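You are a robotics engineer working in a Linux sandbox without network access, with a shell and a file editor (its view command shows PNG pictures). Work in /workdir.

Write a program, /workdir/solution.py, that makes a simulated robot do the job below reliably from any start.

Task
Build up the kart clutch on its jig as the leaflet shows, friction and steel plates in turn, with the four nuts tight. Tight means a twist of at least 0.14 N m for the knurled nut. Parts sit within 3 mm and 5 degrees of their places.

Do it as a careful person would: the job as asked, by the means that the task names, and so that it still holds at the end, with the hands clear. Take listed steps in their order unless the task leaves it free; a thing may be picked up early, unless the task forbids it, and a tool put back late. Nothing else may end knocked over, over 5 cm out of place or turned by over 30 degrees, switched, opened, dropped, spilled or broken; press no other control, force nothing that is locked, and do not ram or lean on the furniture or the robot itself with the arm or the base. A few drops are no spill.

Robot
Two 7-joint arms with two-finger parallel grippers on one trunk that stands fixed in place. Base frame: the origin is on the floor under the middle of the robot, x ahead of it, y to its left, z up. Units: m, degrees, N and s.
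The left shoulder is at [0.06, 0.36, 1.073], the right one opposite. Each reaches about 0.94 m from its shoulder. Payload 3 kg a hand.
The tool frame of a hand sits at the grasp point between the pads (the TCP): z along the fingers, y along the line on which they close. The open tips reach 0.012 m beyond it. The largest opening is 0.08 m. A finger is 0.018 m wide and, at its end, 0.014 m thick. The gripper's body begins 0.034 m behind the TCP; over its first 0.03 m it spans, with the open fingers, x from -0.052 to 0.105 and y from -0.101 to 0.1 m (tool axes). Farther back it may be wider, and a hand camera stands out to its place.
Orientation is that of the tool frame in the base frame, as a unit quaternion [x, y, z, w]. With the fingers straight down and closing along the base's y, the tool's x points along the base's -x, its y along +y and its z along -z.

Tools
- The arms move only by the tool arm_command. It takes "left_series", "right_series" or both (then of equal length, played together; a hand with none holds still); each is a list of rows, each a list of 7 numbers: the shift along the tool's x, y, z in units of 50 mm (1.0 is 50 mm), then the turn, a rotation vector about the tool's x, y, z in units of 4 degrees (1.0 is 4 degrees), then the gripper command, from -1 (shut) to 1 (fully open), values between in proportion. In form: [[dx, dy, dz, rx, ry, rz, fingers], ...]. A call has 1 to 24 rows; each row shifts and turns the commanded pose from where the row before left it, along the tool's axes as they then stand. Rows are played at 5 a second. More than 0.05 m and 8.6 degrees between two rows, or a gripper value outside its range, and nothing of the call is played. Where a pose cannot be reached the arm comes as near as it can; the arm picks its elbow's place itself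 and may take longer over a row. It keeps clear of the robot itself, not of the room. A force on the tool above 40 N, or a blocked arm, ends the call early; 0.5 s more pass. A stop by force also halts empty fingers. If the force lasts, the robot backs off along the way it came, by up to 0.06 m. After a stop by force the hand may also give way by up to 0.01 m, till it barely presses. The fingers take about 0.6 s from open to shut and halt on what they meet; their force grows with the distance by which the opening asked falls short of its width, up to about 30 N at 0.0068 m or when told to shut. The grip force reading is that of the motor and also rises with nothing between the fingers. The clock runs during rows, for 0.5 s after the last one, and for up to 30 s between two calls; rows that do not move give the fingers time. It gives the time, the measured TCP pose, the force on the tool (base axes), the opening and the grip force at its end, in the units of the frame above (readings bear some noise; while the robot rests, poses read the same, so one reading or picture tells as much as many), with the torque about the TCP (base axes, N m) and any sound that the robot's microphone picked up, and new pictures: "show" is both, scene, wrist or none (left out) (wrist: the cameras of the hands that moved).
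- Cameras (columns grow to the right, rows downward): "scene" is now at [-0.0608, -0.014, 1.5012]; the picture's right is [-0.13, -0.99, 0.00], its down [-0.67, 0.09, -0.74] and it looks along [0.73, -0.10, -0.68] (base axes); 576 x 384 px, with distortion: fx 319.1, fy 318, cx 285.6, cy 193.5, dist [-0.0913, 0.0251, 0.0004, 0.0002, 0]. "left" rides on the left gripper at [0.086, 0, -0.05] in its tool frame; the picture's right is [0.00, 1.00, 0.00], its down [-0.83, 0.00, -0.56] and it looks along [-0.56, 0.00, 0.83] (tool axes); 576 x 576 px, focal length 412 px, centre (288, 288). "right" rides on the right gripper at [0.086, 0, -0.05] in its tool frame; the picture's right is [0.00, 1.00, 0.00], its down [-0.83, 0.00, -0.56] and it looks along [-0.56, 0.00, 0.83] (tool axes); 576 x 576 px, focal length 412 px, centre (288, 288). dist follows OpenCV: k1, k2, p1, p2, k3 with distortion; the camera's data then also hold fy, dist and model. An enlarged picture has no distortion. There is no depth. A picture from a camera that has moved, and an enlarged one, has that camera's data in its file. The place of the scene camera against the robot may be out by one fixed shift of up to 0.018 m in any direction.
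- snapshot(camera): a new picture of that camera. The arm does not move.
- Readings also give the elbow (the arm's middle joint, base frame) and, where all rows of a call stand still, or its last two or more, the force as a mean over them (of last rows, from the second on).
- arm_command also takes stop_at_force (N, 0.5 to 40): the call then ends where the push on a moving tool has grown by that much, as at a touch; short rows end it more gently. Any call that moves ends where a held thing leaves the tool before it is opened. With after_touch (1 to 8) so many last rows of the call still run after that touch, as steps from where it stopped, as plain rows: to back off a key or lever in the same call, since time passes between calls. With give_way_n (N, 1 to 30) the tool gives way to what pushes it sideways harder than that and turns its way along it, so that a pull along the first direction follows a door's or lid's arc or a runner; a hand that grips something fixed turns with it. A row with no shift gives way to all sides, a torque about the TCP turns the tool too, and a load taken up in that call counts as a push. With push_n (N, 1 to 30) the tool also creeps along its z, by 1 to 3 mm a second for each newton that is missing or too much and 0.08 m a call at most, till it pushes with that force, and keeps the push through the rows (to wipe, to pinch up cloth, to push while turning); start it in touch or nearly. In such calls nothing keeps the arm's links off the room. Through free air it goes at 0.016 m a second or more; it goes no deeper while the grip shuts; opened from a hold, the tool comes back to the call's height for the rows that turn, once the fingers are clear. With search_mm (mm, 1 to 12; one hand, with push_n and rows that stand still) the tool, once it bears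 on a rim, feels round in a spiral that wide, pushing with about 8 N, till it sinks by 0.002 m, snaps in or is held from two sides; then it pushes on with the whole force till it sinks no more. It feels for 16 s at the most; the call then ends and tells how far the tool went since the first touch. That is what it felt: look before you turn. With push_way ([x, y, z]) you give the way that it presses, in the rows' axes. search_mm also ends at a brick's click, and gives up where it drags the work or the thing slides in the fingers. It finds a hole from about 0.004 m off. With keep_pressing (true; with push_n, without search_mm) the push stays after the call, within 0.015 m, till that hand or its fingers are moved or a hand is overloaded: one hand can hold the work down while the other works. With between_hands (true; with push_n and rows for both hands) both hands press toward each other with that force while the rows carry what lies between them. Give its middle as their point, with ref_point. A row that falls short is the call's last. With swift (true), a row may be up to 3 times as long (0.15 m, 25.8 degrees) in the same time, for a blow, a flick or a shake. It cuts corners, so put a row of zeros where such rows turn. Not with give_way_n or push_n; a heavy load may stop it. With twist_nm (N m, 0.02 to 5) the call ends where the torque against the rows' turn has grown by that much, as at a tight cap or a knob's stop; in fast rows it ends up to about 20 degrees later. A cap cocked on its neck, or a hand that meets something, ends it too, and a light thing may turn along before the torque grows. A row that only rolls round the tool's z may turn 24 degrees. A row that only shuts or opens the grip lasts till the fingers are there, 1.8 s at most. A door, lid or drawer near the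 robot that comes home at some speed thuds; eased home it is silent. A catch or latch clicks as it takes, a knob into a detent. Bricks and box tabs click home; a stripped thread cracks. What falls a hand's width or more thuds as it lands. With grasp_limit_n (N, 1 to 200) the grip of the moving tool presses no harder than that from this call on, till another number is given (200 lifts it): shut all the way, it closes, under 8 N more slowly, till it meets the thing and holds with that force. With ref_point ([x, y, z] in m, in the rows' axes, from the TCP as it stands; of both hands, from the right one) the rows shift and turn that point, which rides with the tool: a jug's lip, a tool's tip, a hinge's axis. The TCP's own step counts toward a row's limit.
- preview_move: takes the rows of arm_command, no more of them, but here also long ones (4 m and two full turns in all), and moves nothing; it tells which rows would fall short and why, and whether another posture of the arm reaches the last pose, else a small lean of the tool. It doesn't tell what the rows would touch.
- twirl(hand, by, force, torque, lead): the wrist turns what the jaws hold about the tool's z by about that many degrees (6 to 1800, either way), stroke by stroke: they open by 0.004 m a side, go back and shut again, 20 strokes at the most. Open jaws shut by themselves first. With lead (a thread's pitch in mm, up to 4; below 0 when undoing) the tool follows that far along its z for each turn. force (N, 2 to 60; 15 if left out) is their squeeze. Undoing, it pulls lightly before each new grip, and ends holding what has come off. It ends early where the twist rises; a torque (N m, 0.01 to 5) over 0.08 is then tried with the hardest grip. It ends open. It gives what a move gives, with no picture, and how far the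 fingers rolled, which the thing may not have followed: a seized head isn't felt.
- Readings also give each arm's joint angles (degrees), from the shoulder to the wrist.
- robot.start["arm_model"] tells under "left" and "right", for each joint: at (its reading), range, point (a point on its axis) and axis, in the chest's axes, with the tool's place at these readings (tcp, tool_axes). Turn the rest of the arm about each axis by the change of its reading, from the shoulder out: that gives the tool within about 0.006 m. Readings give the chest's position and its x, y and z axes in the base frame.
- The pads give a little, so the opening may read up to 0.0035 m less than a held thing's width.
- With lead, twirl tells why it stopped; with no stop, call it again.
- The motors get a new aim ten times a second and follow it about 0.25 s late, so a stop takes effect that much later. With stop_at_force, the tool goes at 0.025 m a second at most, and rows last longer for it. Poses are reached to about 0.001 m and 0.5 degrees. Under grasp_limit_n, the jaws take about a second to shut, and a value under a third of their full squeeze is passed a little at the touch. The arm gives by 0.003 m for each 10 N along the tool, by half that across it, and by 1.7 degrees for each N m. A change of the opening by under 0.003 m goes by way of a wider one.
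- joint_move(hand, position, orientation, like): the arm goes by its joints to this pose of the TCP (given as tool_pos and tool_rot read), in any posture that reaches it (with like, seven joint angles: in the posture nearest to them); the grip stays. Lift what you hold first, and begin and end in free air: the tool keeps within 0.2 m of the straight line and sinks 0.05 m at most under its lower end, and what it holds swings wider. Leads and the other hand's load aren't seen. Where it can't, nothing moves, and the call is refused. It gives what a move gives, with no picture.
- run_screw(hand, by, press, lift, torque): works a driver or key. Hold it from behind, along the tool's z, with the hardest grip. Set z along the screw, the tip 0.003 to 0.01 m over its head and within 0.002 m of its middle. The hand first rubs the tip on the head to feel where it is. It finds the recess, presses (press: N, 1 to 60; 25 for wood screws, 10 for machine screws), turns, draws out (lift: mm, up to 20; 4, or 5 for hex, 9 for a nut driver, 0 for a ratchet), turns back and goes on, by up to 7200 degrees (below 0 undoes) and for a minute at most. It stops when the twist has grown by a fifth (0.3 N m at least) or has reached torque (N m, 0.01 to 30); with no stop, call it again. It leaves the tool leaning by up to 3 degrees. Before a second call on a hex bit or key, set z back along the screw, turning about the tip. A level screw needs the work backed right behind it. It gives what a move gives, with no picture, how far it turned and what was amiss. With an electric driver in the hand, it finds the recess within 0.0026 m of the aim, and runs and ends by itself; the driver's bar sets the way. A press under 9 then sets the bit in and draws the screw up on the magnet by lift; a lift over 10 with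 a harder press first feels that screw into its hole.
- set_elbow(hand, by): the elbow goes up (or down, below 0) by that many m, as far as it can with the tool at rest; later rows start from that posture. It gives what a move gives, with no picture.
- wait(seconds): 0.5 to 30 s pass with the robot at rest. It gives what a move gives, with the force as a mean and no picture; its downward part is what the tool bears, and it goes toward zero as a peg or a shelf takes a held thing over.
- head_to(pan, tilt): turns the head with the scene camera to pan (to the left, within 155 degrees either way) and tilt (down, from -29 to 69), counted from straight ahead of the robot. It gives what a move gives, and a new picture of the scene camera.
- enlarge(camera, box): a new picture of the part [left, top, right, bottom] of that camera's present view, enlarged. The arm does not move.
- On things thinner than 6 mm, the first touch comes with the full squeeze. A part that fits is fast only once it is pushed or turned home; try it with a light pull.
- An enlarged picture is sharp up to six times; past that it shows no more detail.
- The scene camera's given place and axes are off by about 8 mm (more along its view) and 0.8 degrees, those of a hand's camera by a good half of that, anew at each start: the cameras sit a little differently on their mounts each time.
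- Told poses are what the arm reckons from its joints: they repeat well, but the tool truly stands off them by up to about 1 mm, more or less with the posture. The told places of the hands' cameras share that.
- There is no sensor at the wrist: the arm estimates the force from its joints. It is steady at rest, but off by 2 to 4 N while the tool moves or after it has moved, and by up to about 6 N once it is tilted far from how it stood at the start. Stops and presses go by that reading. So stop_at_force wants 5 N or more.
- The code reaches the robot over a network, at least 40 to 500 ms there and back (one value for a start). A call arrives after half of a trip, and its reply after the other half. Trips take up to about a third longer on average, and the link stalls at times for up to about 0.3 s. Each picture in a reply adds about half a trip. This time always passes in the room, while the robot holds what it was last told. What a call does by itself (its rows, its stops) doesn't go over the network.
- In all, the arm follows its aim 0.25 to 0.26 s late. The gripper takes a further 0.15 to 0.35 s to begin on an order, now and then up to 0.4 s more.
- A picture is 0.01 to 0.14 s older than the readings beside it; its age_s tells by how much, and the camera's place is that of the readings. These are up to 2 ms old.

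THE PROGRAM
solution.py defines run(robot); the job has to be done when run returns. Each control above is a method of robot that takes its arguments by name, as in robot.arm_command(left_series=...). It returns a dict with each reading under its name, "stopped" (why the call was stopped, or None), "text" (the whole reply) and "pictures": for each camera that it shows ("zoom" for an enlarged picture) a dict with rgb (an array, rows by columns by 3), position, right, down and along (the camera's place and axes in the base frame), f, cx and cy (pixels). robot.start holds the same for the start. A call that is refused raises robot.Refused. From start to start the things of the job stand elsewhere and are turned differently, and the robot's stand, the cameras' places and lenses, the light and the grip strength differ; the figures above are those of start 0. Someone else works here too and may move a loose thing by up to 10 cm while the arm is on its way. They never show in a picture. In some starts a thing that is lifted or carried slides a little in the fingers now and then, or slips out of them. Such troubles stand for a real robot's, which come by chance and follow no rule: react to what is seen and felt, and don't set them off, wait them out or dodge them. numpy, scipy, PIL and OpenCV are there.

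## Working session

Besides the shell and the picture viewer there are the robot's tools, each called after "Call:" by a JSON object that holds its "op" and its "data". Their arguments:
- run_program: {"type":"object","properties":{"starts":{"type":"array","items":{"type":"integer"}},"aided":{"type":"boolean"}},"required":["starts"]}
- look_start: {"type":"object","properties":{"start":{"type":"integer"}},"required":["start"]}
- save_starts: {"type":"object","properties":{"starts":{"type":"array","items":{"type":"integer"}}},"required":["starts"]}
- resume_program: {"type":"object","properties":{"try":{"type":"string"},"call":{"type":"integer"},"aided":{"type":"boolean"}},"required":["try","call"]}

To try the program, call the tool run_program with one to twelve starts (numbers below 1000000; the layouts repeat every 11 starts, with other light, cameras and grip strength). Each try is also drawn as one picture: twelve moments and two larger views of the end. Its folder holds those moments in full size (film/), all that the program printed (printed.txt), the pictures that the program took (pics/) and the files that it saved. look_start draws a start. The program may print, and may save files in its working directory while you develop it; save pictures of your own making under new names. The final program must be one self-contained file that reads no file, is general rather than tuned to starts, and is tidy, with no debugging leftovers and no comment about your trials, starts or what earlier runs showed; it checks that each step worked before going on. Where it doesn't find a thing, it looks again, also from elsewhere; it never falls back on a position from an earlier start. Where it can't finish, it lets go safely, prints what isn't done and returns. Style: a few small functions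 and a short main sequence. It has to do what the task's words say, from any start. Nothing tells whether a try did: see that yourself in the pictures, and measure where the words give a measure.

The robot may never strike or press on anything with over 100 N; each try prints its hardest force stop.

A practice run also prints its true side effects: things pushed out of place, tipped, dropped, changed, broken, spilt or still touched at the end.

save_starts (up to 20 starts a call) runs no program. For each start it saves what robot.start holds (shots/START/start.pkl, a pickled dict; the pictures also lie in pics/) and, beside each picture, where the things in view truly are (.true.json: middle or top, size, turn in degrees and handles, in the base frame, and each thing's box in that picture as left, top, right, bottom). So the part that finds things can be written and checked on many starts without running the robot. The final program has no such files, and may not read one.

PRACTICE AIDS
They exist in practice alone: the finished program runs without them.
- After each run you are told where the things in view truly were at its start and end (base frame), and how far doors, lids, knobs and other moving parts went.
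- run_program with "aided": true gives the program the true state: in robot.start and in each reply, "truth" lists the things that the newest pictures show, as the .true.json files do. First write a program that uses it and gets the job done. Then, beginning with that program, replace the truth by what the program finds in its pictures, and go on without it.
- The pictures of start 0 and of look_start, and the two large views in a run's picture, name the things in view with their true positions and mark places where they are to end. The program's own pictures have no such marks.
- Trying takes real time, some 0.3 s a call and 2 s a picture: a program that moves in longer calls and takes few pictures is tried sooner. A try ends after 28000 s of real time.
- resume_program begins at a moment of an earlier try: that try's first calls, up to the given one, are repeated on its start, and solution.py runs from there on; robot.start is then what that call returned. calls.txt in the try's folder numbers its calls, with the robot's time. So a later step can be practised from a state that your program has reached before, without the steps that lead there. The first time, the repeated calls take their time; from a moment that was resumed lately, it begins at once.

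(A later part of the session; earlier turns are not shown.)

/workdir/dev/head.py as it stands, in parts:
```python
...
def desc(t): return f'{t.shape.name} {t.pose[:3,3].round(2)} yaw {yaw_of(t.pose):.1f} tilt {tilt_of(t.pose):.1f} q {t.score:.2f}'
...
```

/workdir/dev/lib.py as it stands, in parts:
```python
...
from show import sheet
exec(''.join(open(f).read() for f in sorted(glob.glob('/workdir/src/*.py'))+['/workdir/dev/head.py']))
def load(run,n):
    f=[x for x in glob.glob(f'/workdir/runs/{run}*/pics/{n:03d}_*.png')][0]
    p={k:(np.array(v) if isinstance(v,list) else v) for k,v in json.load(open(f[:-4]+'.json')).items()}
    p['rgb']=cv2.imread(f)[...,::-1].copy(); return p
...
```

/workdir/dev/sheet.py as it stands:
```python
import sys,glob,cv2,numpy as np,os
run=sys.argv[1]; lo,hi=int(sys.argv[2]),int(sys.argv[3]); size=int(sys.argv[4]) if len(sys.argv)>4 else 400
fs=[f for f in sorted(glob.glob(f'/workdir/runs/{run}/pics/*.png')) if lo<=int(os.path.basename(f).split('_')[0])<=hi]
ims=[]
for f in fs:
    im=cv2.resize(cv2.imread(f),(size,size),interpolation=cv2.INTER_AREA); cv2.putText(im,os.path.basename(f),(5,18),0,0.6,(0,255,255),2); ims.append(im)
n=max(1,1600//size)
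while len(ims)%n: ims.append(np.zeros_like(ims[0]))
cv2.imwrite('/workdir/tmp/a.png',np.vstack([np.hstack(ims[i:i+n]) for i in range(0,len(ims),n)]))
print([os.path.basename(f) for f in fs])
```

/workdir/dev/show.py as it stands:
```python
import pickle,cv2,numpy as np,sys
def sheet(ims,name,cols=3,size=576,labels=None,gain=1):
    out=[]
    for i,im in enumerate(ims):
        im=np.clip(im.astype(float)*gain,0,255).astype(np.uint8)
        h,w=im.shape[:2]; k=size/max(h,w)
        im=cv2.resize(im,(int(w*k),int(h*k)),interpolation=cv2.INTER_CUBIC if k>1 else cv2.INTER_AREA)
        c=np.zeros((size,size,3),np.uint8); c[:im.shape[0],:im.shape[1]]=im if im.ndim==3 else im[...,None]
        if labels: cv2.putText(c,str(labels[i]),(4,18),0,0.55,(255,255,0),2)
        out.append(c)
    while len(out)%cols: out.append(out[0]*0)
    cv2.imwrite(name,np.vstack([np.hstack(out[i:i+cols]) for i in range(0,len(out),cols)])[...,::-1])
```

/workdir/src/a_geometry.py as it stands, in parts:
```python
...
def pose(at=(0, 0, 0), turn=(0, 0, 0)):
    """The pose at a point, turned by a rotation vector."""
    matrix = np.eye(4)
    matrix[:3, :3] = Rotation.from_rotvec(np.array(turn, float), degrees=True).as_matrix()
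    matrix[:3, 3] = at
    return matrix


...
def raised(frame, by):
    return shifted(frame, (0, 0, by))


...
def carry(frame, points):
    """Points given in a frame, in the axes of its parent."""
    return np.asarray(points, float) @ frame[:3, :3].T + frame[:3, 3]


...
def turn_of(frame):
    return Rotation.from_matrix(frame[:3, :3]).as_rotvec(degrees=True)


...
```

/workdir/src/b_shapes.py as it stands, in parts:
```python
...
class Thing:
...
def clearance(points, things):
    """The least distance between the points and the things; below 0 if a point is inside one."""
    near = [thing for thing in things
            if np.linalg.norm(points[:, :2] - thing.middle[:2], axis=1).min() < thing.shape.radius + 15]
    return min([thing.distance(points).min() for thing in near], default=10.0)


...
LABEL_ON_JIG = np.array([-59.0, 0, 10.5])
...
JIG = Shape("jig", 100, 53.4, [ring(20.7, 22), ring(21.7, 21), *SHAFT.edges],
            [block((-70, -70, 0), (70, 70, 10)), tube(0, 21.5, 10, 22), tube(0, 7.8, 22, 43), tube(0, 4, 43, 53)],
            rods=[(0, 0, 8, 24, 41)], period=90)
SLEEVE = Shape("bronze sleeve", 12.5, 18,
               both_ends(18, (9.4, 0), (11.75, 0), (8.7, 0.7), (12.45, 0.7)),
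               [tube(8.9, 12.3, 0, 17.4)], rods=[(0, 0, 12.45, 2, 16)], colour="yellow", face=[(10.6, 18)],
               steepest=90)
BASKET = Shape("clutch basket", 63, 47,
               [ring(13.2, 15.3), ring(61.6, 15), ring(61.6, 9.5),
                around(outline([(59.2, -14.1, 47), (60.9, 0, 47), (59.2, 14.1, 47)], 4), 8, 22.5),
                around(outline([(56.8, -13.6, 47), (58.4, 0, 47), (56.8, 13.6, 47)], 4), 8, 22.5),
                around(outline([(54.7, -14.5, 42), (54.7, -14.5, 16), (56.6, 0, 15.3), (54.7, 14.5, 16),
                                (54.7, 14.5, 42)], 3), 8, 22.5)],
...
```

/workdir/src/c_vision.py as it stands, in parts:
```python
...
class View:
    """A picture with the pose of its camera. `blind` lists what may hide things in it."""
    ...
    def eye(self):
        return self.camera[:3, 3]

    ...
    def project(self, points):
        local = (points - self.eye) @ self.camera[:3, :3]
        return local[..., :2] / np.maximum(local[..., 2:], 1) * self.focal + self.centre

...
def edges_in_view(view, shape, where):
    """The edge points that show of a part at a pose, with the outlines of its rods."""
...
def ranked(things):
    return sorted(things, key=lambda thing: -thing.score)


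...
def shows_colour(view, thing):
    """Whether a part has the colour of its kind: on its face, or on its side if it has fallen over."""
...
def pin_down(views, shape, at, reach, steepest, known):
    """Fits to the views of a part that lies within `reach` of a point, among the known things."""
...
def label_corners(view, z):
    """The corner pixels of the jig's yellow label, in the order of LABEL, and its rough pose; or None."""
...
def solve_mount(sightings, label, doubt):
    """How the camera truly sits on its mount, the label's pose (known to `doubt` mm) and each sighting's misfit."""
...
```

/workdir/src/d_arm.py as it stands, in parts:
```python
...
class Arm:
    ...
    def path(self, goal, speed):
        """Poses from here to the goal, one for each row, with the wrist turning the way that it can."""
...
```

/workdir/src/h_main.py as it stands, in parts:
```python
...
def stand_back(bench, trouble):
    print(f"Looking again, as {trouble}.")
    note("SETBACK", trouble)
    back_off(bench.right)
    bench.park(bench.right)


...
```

View /workdir/tmp/a.png

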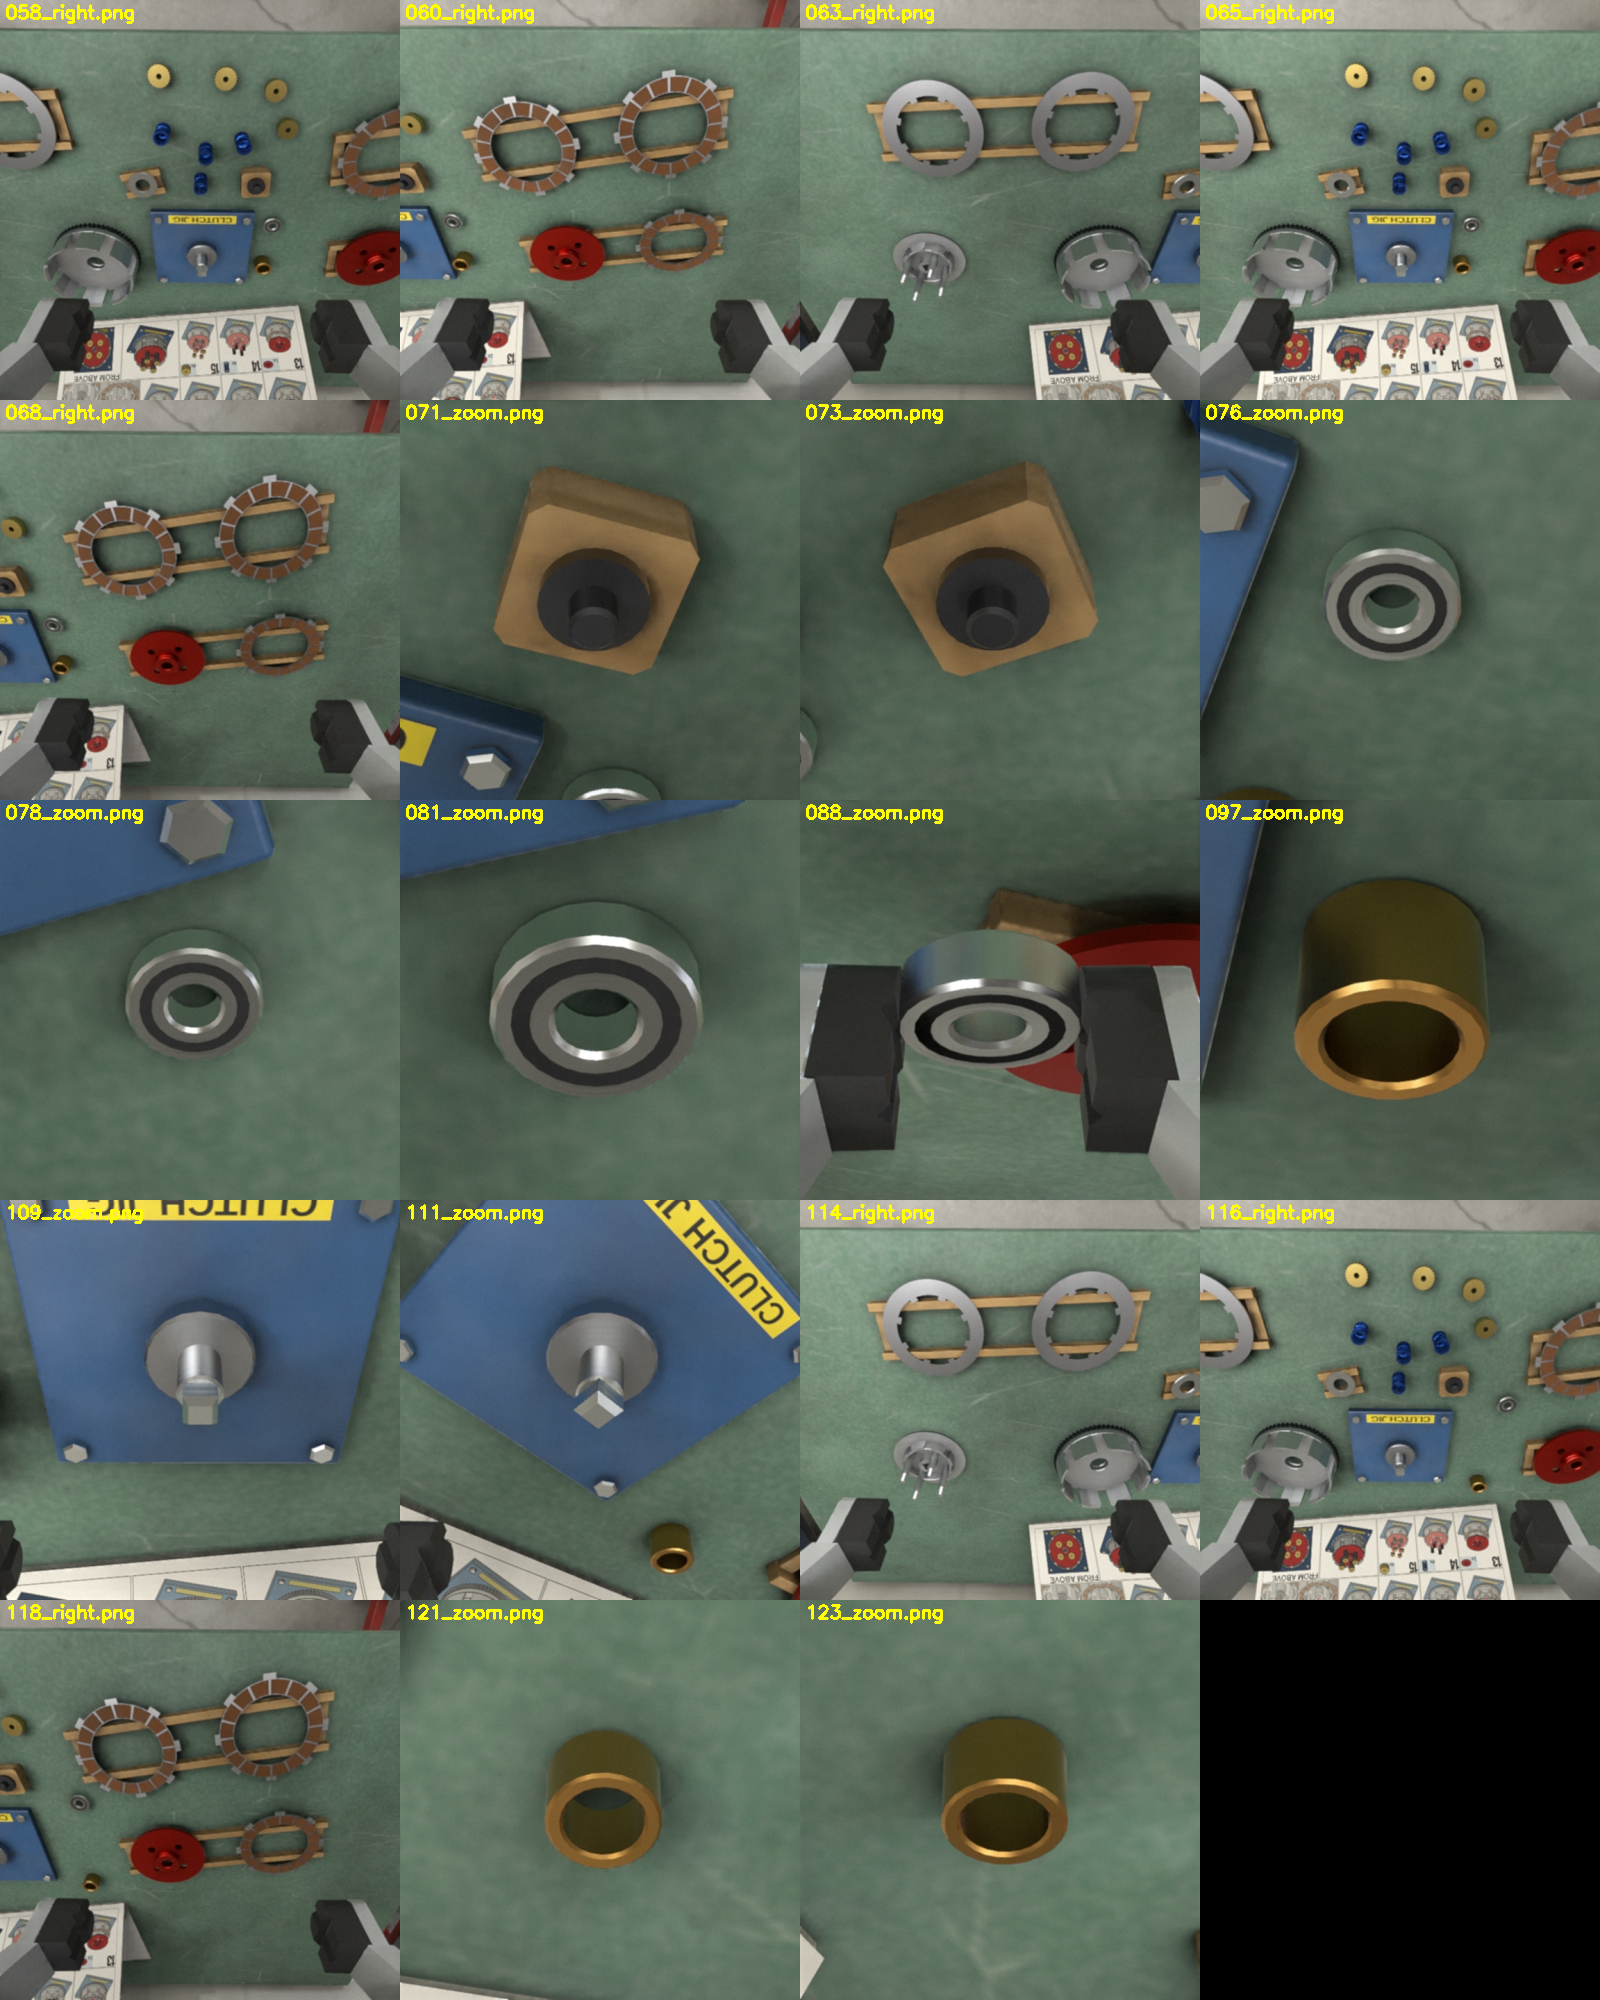

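```bash
cd /workdir && grep -h "Looking again" runs/02[4-9]*/printed.txt runs/03*/printed.txt | sed 's/row [0-9]*/row N/' | sort | uniq -c | sort -rn | head -40; for f in $(grep -l "missed the\|not where" runs/02[4-9]*/printed.txt runs/03*/printed.txt); do echo $f $(grep -h "missed the\|not where" $f | sed 's/Looking again, as//' | tr '\n' ' '); done
```

```text
    137 Looking again, as it was dropped for a test.
     17 Looking again, as the pusher is out of reach.
     15 Looking again, as the right arm was stopped in row N (right hand): the held thing left the tool; the commanded pose is now the measured one.
     12 Looking again, as the pusher is not where it was.
     11 Looking again, as the clutch spring is not where it was.
      9 Looking again, as the thrust washer is out of reach.
      8 Looking again, as the fingers met something beside the release bearing.
      7 Looking again, as the steel plate did not go into its place.
      7 Looking again, as the release bearing is out of reach.
      7 Looking again, as the bronze sleeve is out of reach.
      4 Looking again, as the steel plate is not where it was.
      4 Looking again, as the left arm was stopped in row N (left hand): the held thing left the tool; the commanded pose is now the measured one.
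      4 Looking again, as the knurled nut is out of reach.
      4 Looking again, as the knurled nut is not where it was.
      4 Looking again, as the fingers missed the clutch spring.
      4 Looking again, as the fingers met something beside the clutch spring.
      3 Looking again, as the fingers met something beside the thrust washer.
      3 Looking again, as the clutch basket is not where it was.
      2 Looking again, as the fingers missed the pusher.
      2 Looking again, as the fingers missed the friction plate.
      1 Looking again, as the thrust washer is not where it was.
      1 Looking again, as the right arm fell short.
      1 Looking again, as the release bearing is not where it was.
      1 Looking again, as the friction plate slipped out of the fingers.
      1 Looking again, as the fingers missed the steel plate.
      1 Looking again, as the fingers missed the release bearing.
      1 Looking again, as the fingers missed the bronze sleeve.
      1 Looking again, as the fingers met something beside the steel plate.
      1 Looking again, as the clutch spring does not show in its seat.
      1 Looking again, as the clutch hub does not show in its seat.
      1 Looking again, as the clutch hub did not go into its place.
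      1 Looking again, as the bronze sleeve is not where it was.
runs/026_start11/printed.txt the clutch basket is not where it was.
runs/026_start27/printed.txt the release bearing is not where it was.
runs/026_start32/printed.txt the clutch spring is not where it was.
runs/027_start14/printed.txt the knurled nut is not where it was. the knurled nut is not where it was. the knurled nut is not where it was. the knurled nut is not where it was.
runs/027_start16/printed.txt the pusher is not where it was. the pusher is not where it was. the pusher is not where it was. the fingers missed the pusher. the pusher is not where it was.
runs/027_start17/printed.txt the clutch spring is not where it was. the clutch spring is not where it was. the clutch spring is not where it was. the clutch spring is not where it was. the clutch spring is not where it was. the clutch spring is not where it was. the clutch spring is not where it was. the clutch spring is not where it was.
runs/027_start18/printed.txt the pusher is not where it was. the pusher is not where it was. the pusher is not where it was. the pusher is not where it was. the pusher is not where it was. the pusher is not where it was. the pusher is not where it was.
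runs/028_start13/printed.txt the thrust washer is not where it was.
runs/029_start19/printed.txt the steel plate is not where it was.
runs/030_start16/printed.txt the pusher is not where it was.
runs/031_start37/printed.txt the clutch basket is not where it was.
runs/031_start39/printed.txt the fingers missed the friction plate.
runs/031_start43/printed.txt the steel plate is not where it was. the steel plate is not where it was. the steel plate is not where it was.
runs/031_start46/printed.txt the fingers missed the friction plate.
runs/032_start49/printed.txt the clutch basket is not where it was.
runs/032_start50/printed.txt the clutch spring is not where it was.
runs/032_start51/printed.txt the bronze sleeve is not where it was. the fingers missed the steel plate.
runs/032_start55/printed.txt the clutch spring is not where it was. the fingers missed the clutch spring. the fingers missed the clutch spring. the fingers missed the clutch spring. the fingers missed the clutch spring.
runs/032_start56/printed.txt the fingers missed the release bearing. the fingers missed the pusher.
runs/033_start58/printed.txt the fingers missed the bronze sleeve.
```

```bash
cd /workdir && python3 dev/sheet.py 033_start60 95 190 320
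```

```text
['102_zoom.png', '109_zoom.png', '116_zoom.png', '118_zoom.png', '130_zoom.png', '132_zoom.png', '134_right.png', '136_right.png', '139_right.png', '142_zoom.png', '144_zoom.png', '147_zoom.png', '149_zoom.png', '152_zoom.png', '154_zoom.png', '157_zoom.png', '159_zoom.png', '162_zoom.png', '164_zoom.png', '167_right.png', '169_right.png', '171_right.png', '174_zoom.png', '176_zoom.png', '179_zoom.png', '181_zoom.png', '184_zoom.png', '186_zoom.png', '189_zoom.png']
```

View /workdir/tmp/a.png

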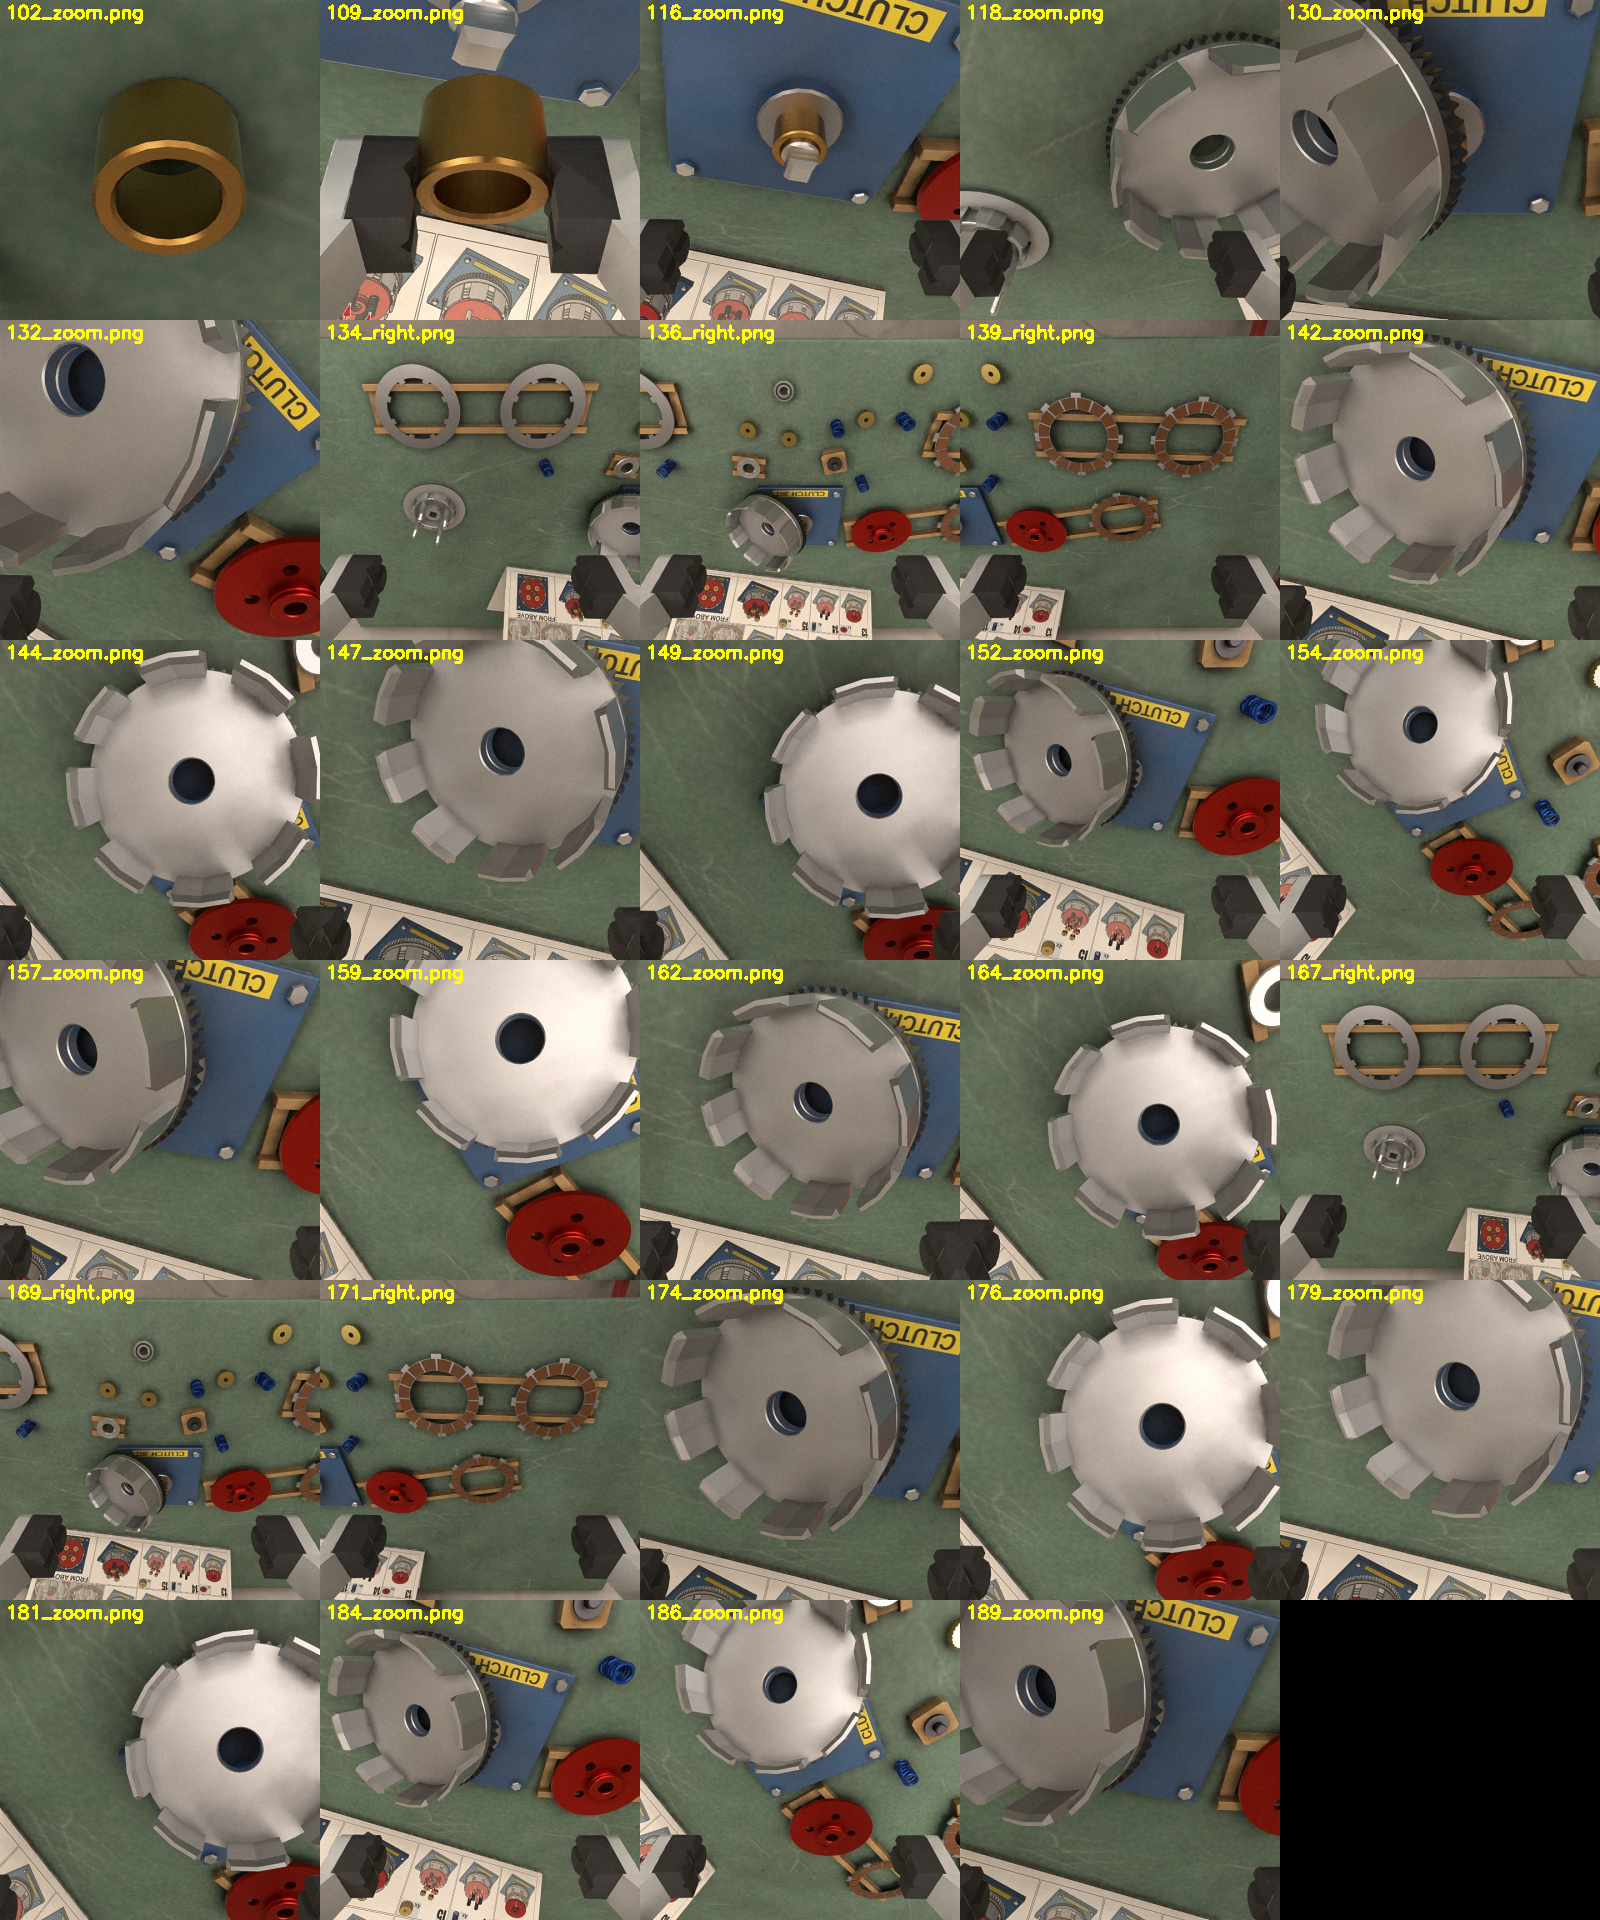

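```bash
cd /workdir && cat dev/lib.py; cat > dev/replay.py <<'EOF'
import glob,json,os,sys,time
exec(''.join(open(f).read() for f in sorted(glob.glob('/workdir/src/*.py')))+open('/workdir/dev/head.py').read())
def note(*a): print(*[round(float(x),2) if isinstance(x,(float,np.floating)) else x for x in a])
def keep(*a,**k): pass
def picture(f):
    d=json.load(open(f[:-4]+'.json')); d['rgb']=cv2.imread(f)[...,::-1].copy(); return d
def pics(run): return {int(os.path.basename(f).split('_')[0]):f for f in sorted(glob.glob(f'/workdir/runs/{run}/pics/*.png')) if not os.path.basename(f).startswith('000')}
def calib(run):
    P=pics(run); ks=sorted(P)
    lab=label_corners(View(picture(P[ks[0]])),750.5)[1]; s=[]
    for k,nxt in zip(ks[1:],ks[2:]):
        v=View(picture(P[k])); f=label_corners(v,lab[2,3])
        if f: s.append((v,f[0]))
        if nxt-k>5: break
    lab[2,3]=750.5
    mount,lab,_=solve_mount(s,lab,(30,30,0.05))
    return mount,Thing(JIG,lab@pose(-LABEL_ON_JIG)),P
def draw(view,things):
    im=np.clip(view.rgb*1.3,0,255).astype(np.uint8)
    for t,c in zip(things,[(255,0,255),(0,255,255),(255,255,0)]):
        e=edges_in_view(view,t.shape,t.pose)
        for u in view.project(carry(t.pose,e[:,:3])):
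            if np.abs(u).max()<2000: cv2.circle(im,tuple(int(round(x)) for x in u*16),20,c,-1,cv2.LINE_AA,4)
    return im[...,::-1]
EOF
cat > tmp/r60.py <<'EOF'
exec(open('/workdir/dev/replay.py').read())
mount,jig,P=calib('033_start60'); print(mount[:3,3],turn_of(mount),jig.pose[:3,3])
built=[Thing(SLEEVE,raised(jig.pose,22))]
ims=[]
for a,b,reach in ((142,144,30),(147,149,30),(152,154,60),(157,159,30)):
    views=[View(picture(P[k]),mount) for k in (a,b)]
    # the point looked at: crossing of the two central rays
    rays=[(v.eye,v.camera[:3,:3]@np.r_[(np.array(v.rgb.shape[:2])/2-v.centre)/v.focal,1]) for v in views]
    A=sum(np.eye(3)-np.outer(d,d)/(d@d) for e,d in rays); B=sum((np.eye(3)-np.outer(d,d)/(d@d))@e for e,d in rays)
    at=np.linalg.solve(A,B); t=time.time()
    fits=pin_down(views,BASKET,at,reach,55,[jig,*built])
    print(a,at,time.time()-t,[(desc(f),f.middle) for f in ranked(fits)[:3]])
    free=pin_down(views,BASKET,at,reach,55,[])
    print('  free',[(desc(f),f.middle,clearance(f.points,[jig,*built]),[shows_colour(v,f) for v in views]) for f in ranked(free)[:2]])
    ims.append(np.vstack([draw(v,ranked(free)[:1]) for v in views]))
cv2.imwrite('/workdir/tmp/a.png',cv2.resize(np.hstack(ims),None,fx=.8,fy=.8,interpolation=cv2.INTER_AREA))
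EOF
python3 tmp/r60.py
```

```text
import glob, json, pickle, os, sys, time
sys.path.insert(0,'/workdir/dev')
from show import sheet
exec(''.join(open(f).read() for f in sorted(glob.glob('/workdir/src/*.py'))+['/workdir/dev/head.py']))
def load(run,n):
    f=[x for x in glob.glob(f'/workdir/runs/{run}*/pics/{n:03d}_*.png')][0]
    p={k:(np.array(v) if isinstance(v,list) else v) for k,v in json.load(open(f[:-4]+'.json')).items()}
    p['rgb']=cv2.imread(f)[...,::-1].copy(); return p
def kept(f):
    d=pickle.load(open(f,'rb')); v=review(d)
    side=0 if (inverse(d['tool'])@d['told'])[0,3]>0 and d.get('side')=='left' else 1
    v.blind=[Thing(Shape('fingers',0,0,[],[block(*b) for b in hand_boxes(d['gap'][side])[4:]]),d['tool'])]+[unpack(p) for p in d['blind']]
    return v,[unpack(p) for p in d['things']]
def draw(view,things,gain=1.3,k=1):
    im=np.clip(view.rgb*gain,0,255).astype(np.uint8)
    if k!=1: im=cv2.resize(im,None,fx=k,fy=k,interpolation=cv2.INTER_CUBIC)
    for t in things:
        e=edges_in_view(view,t.shape,t.pose)
        for u in view.project(carry(t.pose,e[:,:3])):
            if np.abs(u).max()<2000: cv2.circle(im,tuple(int(round(x)) for x in ((u+.5)*k-.5)*16),12,(255,0,255),-1,cv2.LINE_AA,4)
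    return im
[1.88 1.32 4.51] [ 0.1  -0.47 -0.09] [ 834.76 -169.13  740.01]
142 [ 856.26 -202.15  751.69] 4.047197103500366 [('clutch basket [ 824.13 -215.15  770.65] yaw 3.8 tilt 31.0 q 0.57', array([ 823.31, -227.23,  790.79])), ('clutch basket [ 826.38 -216.83  768.33] yaw 1.2 tilt 22.9 q 0.43', array([ 823.76, -225.58,  789.98])), ('clutch basket [ 830.2  -216.2   769.79] yaw 1.4 tilt 33.4 q 0.37', array([ 822.41, -226.53,  789.41]))]
  free [('clutch basket [ 824.13 -215.15  770.65] yaw 3.8 tilt 31.0 q 0.57', array([ 823.31, -227.23,  790.79]), np.float64(12.684720222215702), [np.True_, np.True_]), ('clutch basket [ 826.38 -216.83  768.33] yaw 1.2 tilt 22.9 q 0.43', array([ 823.76, -225.58,  789.98]), np.float64(7.838463417671619), [np.True_, np.True_])]
147 [ 876.28 -226.75  753.05] 3.75885009765625 [('clutch basket [ 827.38 -216.78  769.14] yaw 1.6 tilt 27.4 q 0.49', array([ 822.97, -226.64,  790.01])), ('clutch basket [ 825.15 -217.35  755.28] yaw 14.7 tilt 4.7 q 0.25', array([ 825.8 , -219.18,  778.7 ]))]
  free [('clutch basket [ 827.38 -216.78  769.14] yaw 1.6 tilt 27.4 q 0.49', array([ 822.97, -226.64,  790.01]), np.float64(6.446309053842924), [np.True_, np.True_]), ('clutch basket [ 832.29 -209.29  757.93] yaw 16.1 tilt 35.7 q 0.29', array([ 823.64, -219.93,  777.01]), np.float64(-4.8484167164257315), [np.True_, np.True_])]
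152 [ 833.75 -169.6   805.89] 9.9681556224823 [('clutch basket [ 824.59 -215.74  770.38] yaw 3.4 tilt 28.5 q 0.64', array([ 823.17, -226.85,  791.04])), ('clutch basket [ 828.4  -215.54  765.97] yaw 2.1 tilt 28.9 q 0.45', array([ 823.86, -225.95,  786.55])), ('clutch basket [ 823.27 -215.3   770.7 ] yaw -2.4 tilt 29.8 q 0.43', array([ 823.85, -226.96,  791.09]))]
  free [('clutch basket [ 824.59 -215.74  770.38] yaw 3.4 tilt 28.5 q 0.64', array([ 823.17, -226.85,  791.04]), np.float64(12.65359340512839), [np.True_, np.True_]), ('clutch basket [ 828.4  -215.54  765.97] yaw 2.1 tilt 28.9 q 0.45', array([ 823.86, -225.95,  786.55]), np.float64(2.0945635730961385), [np.True_, np.True_])]
157 [ 876.58 -166.76  752.39] 4.195003986358643 []
  free []
```

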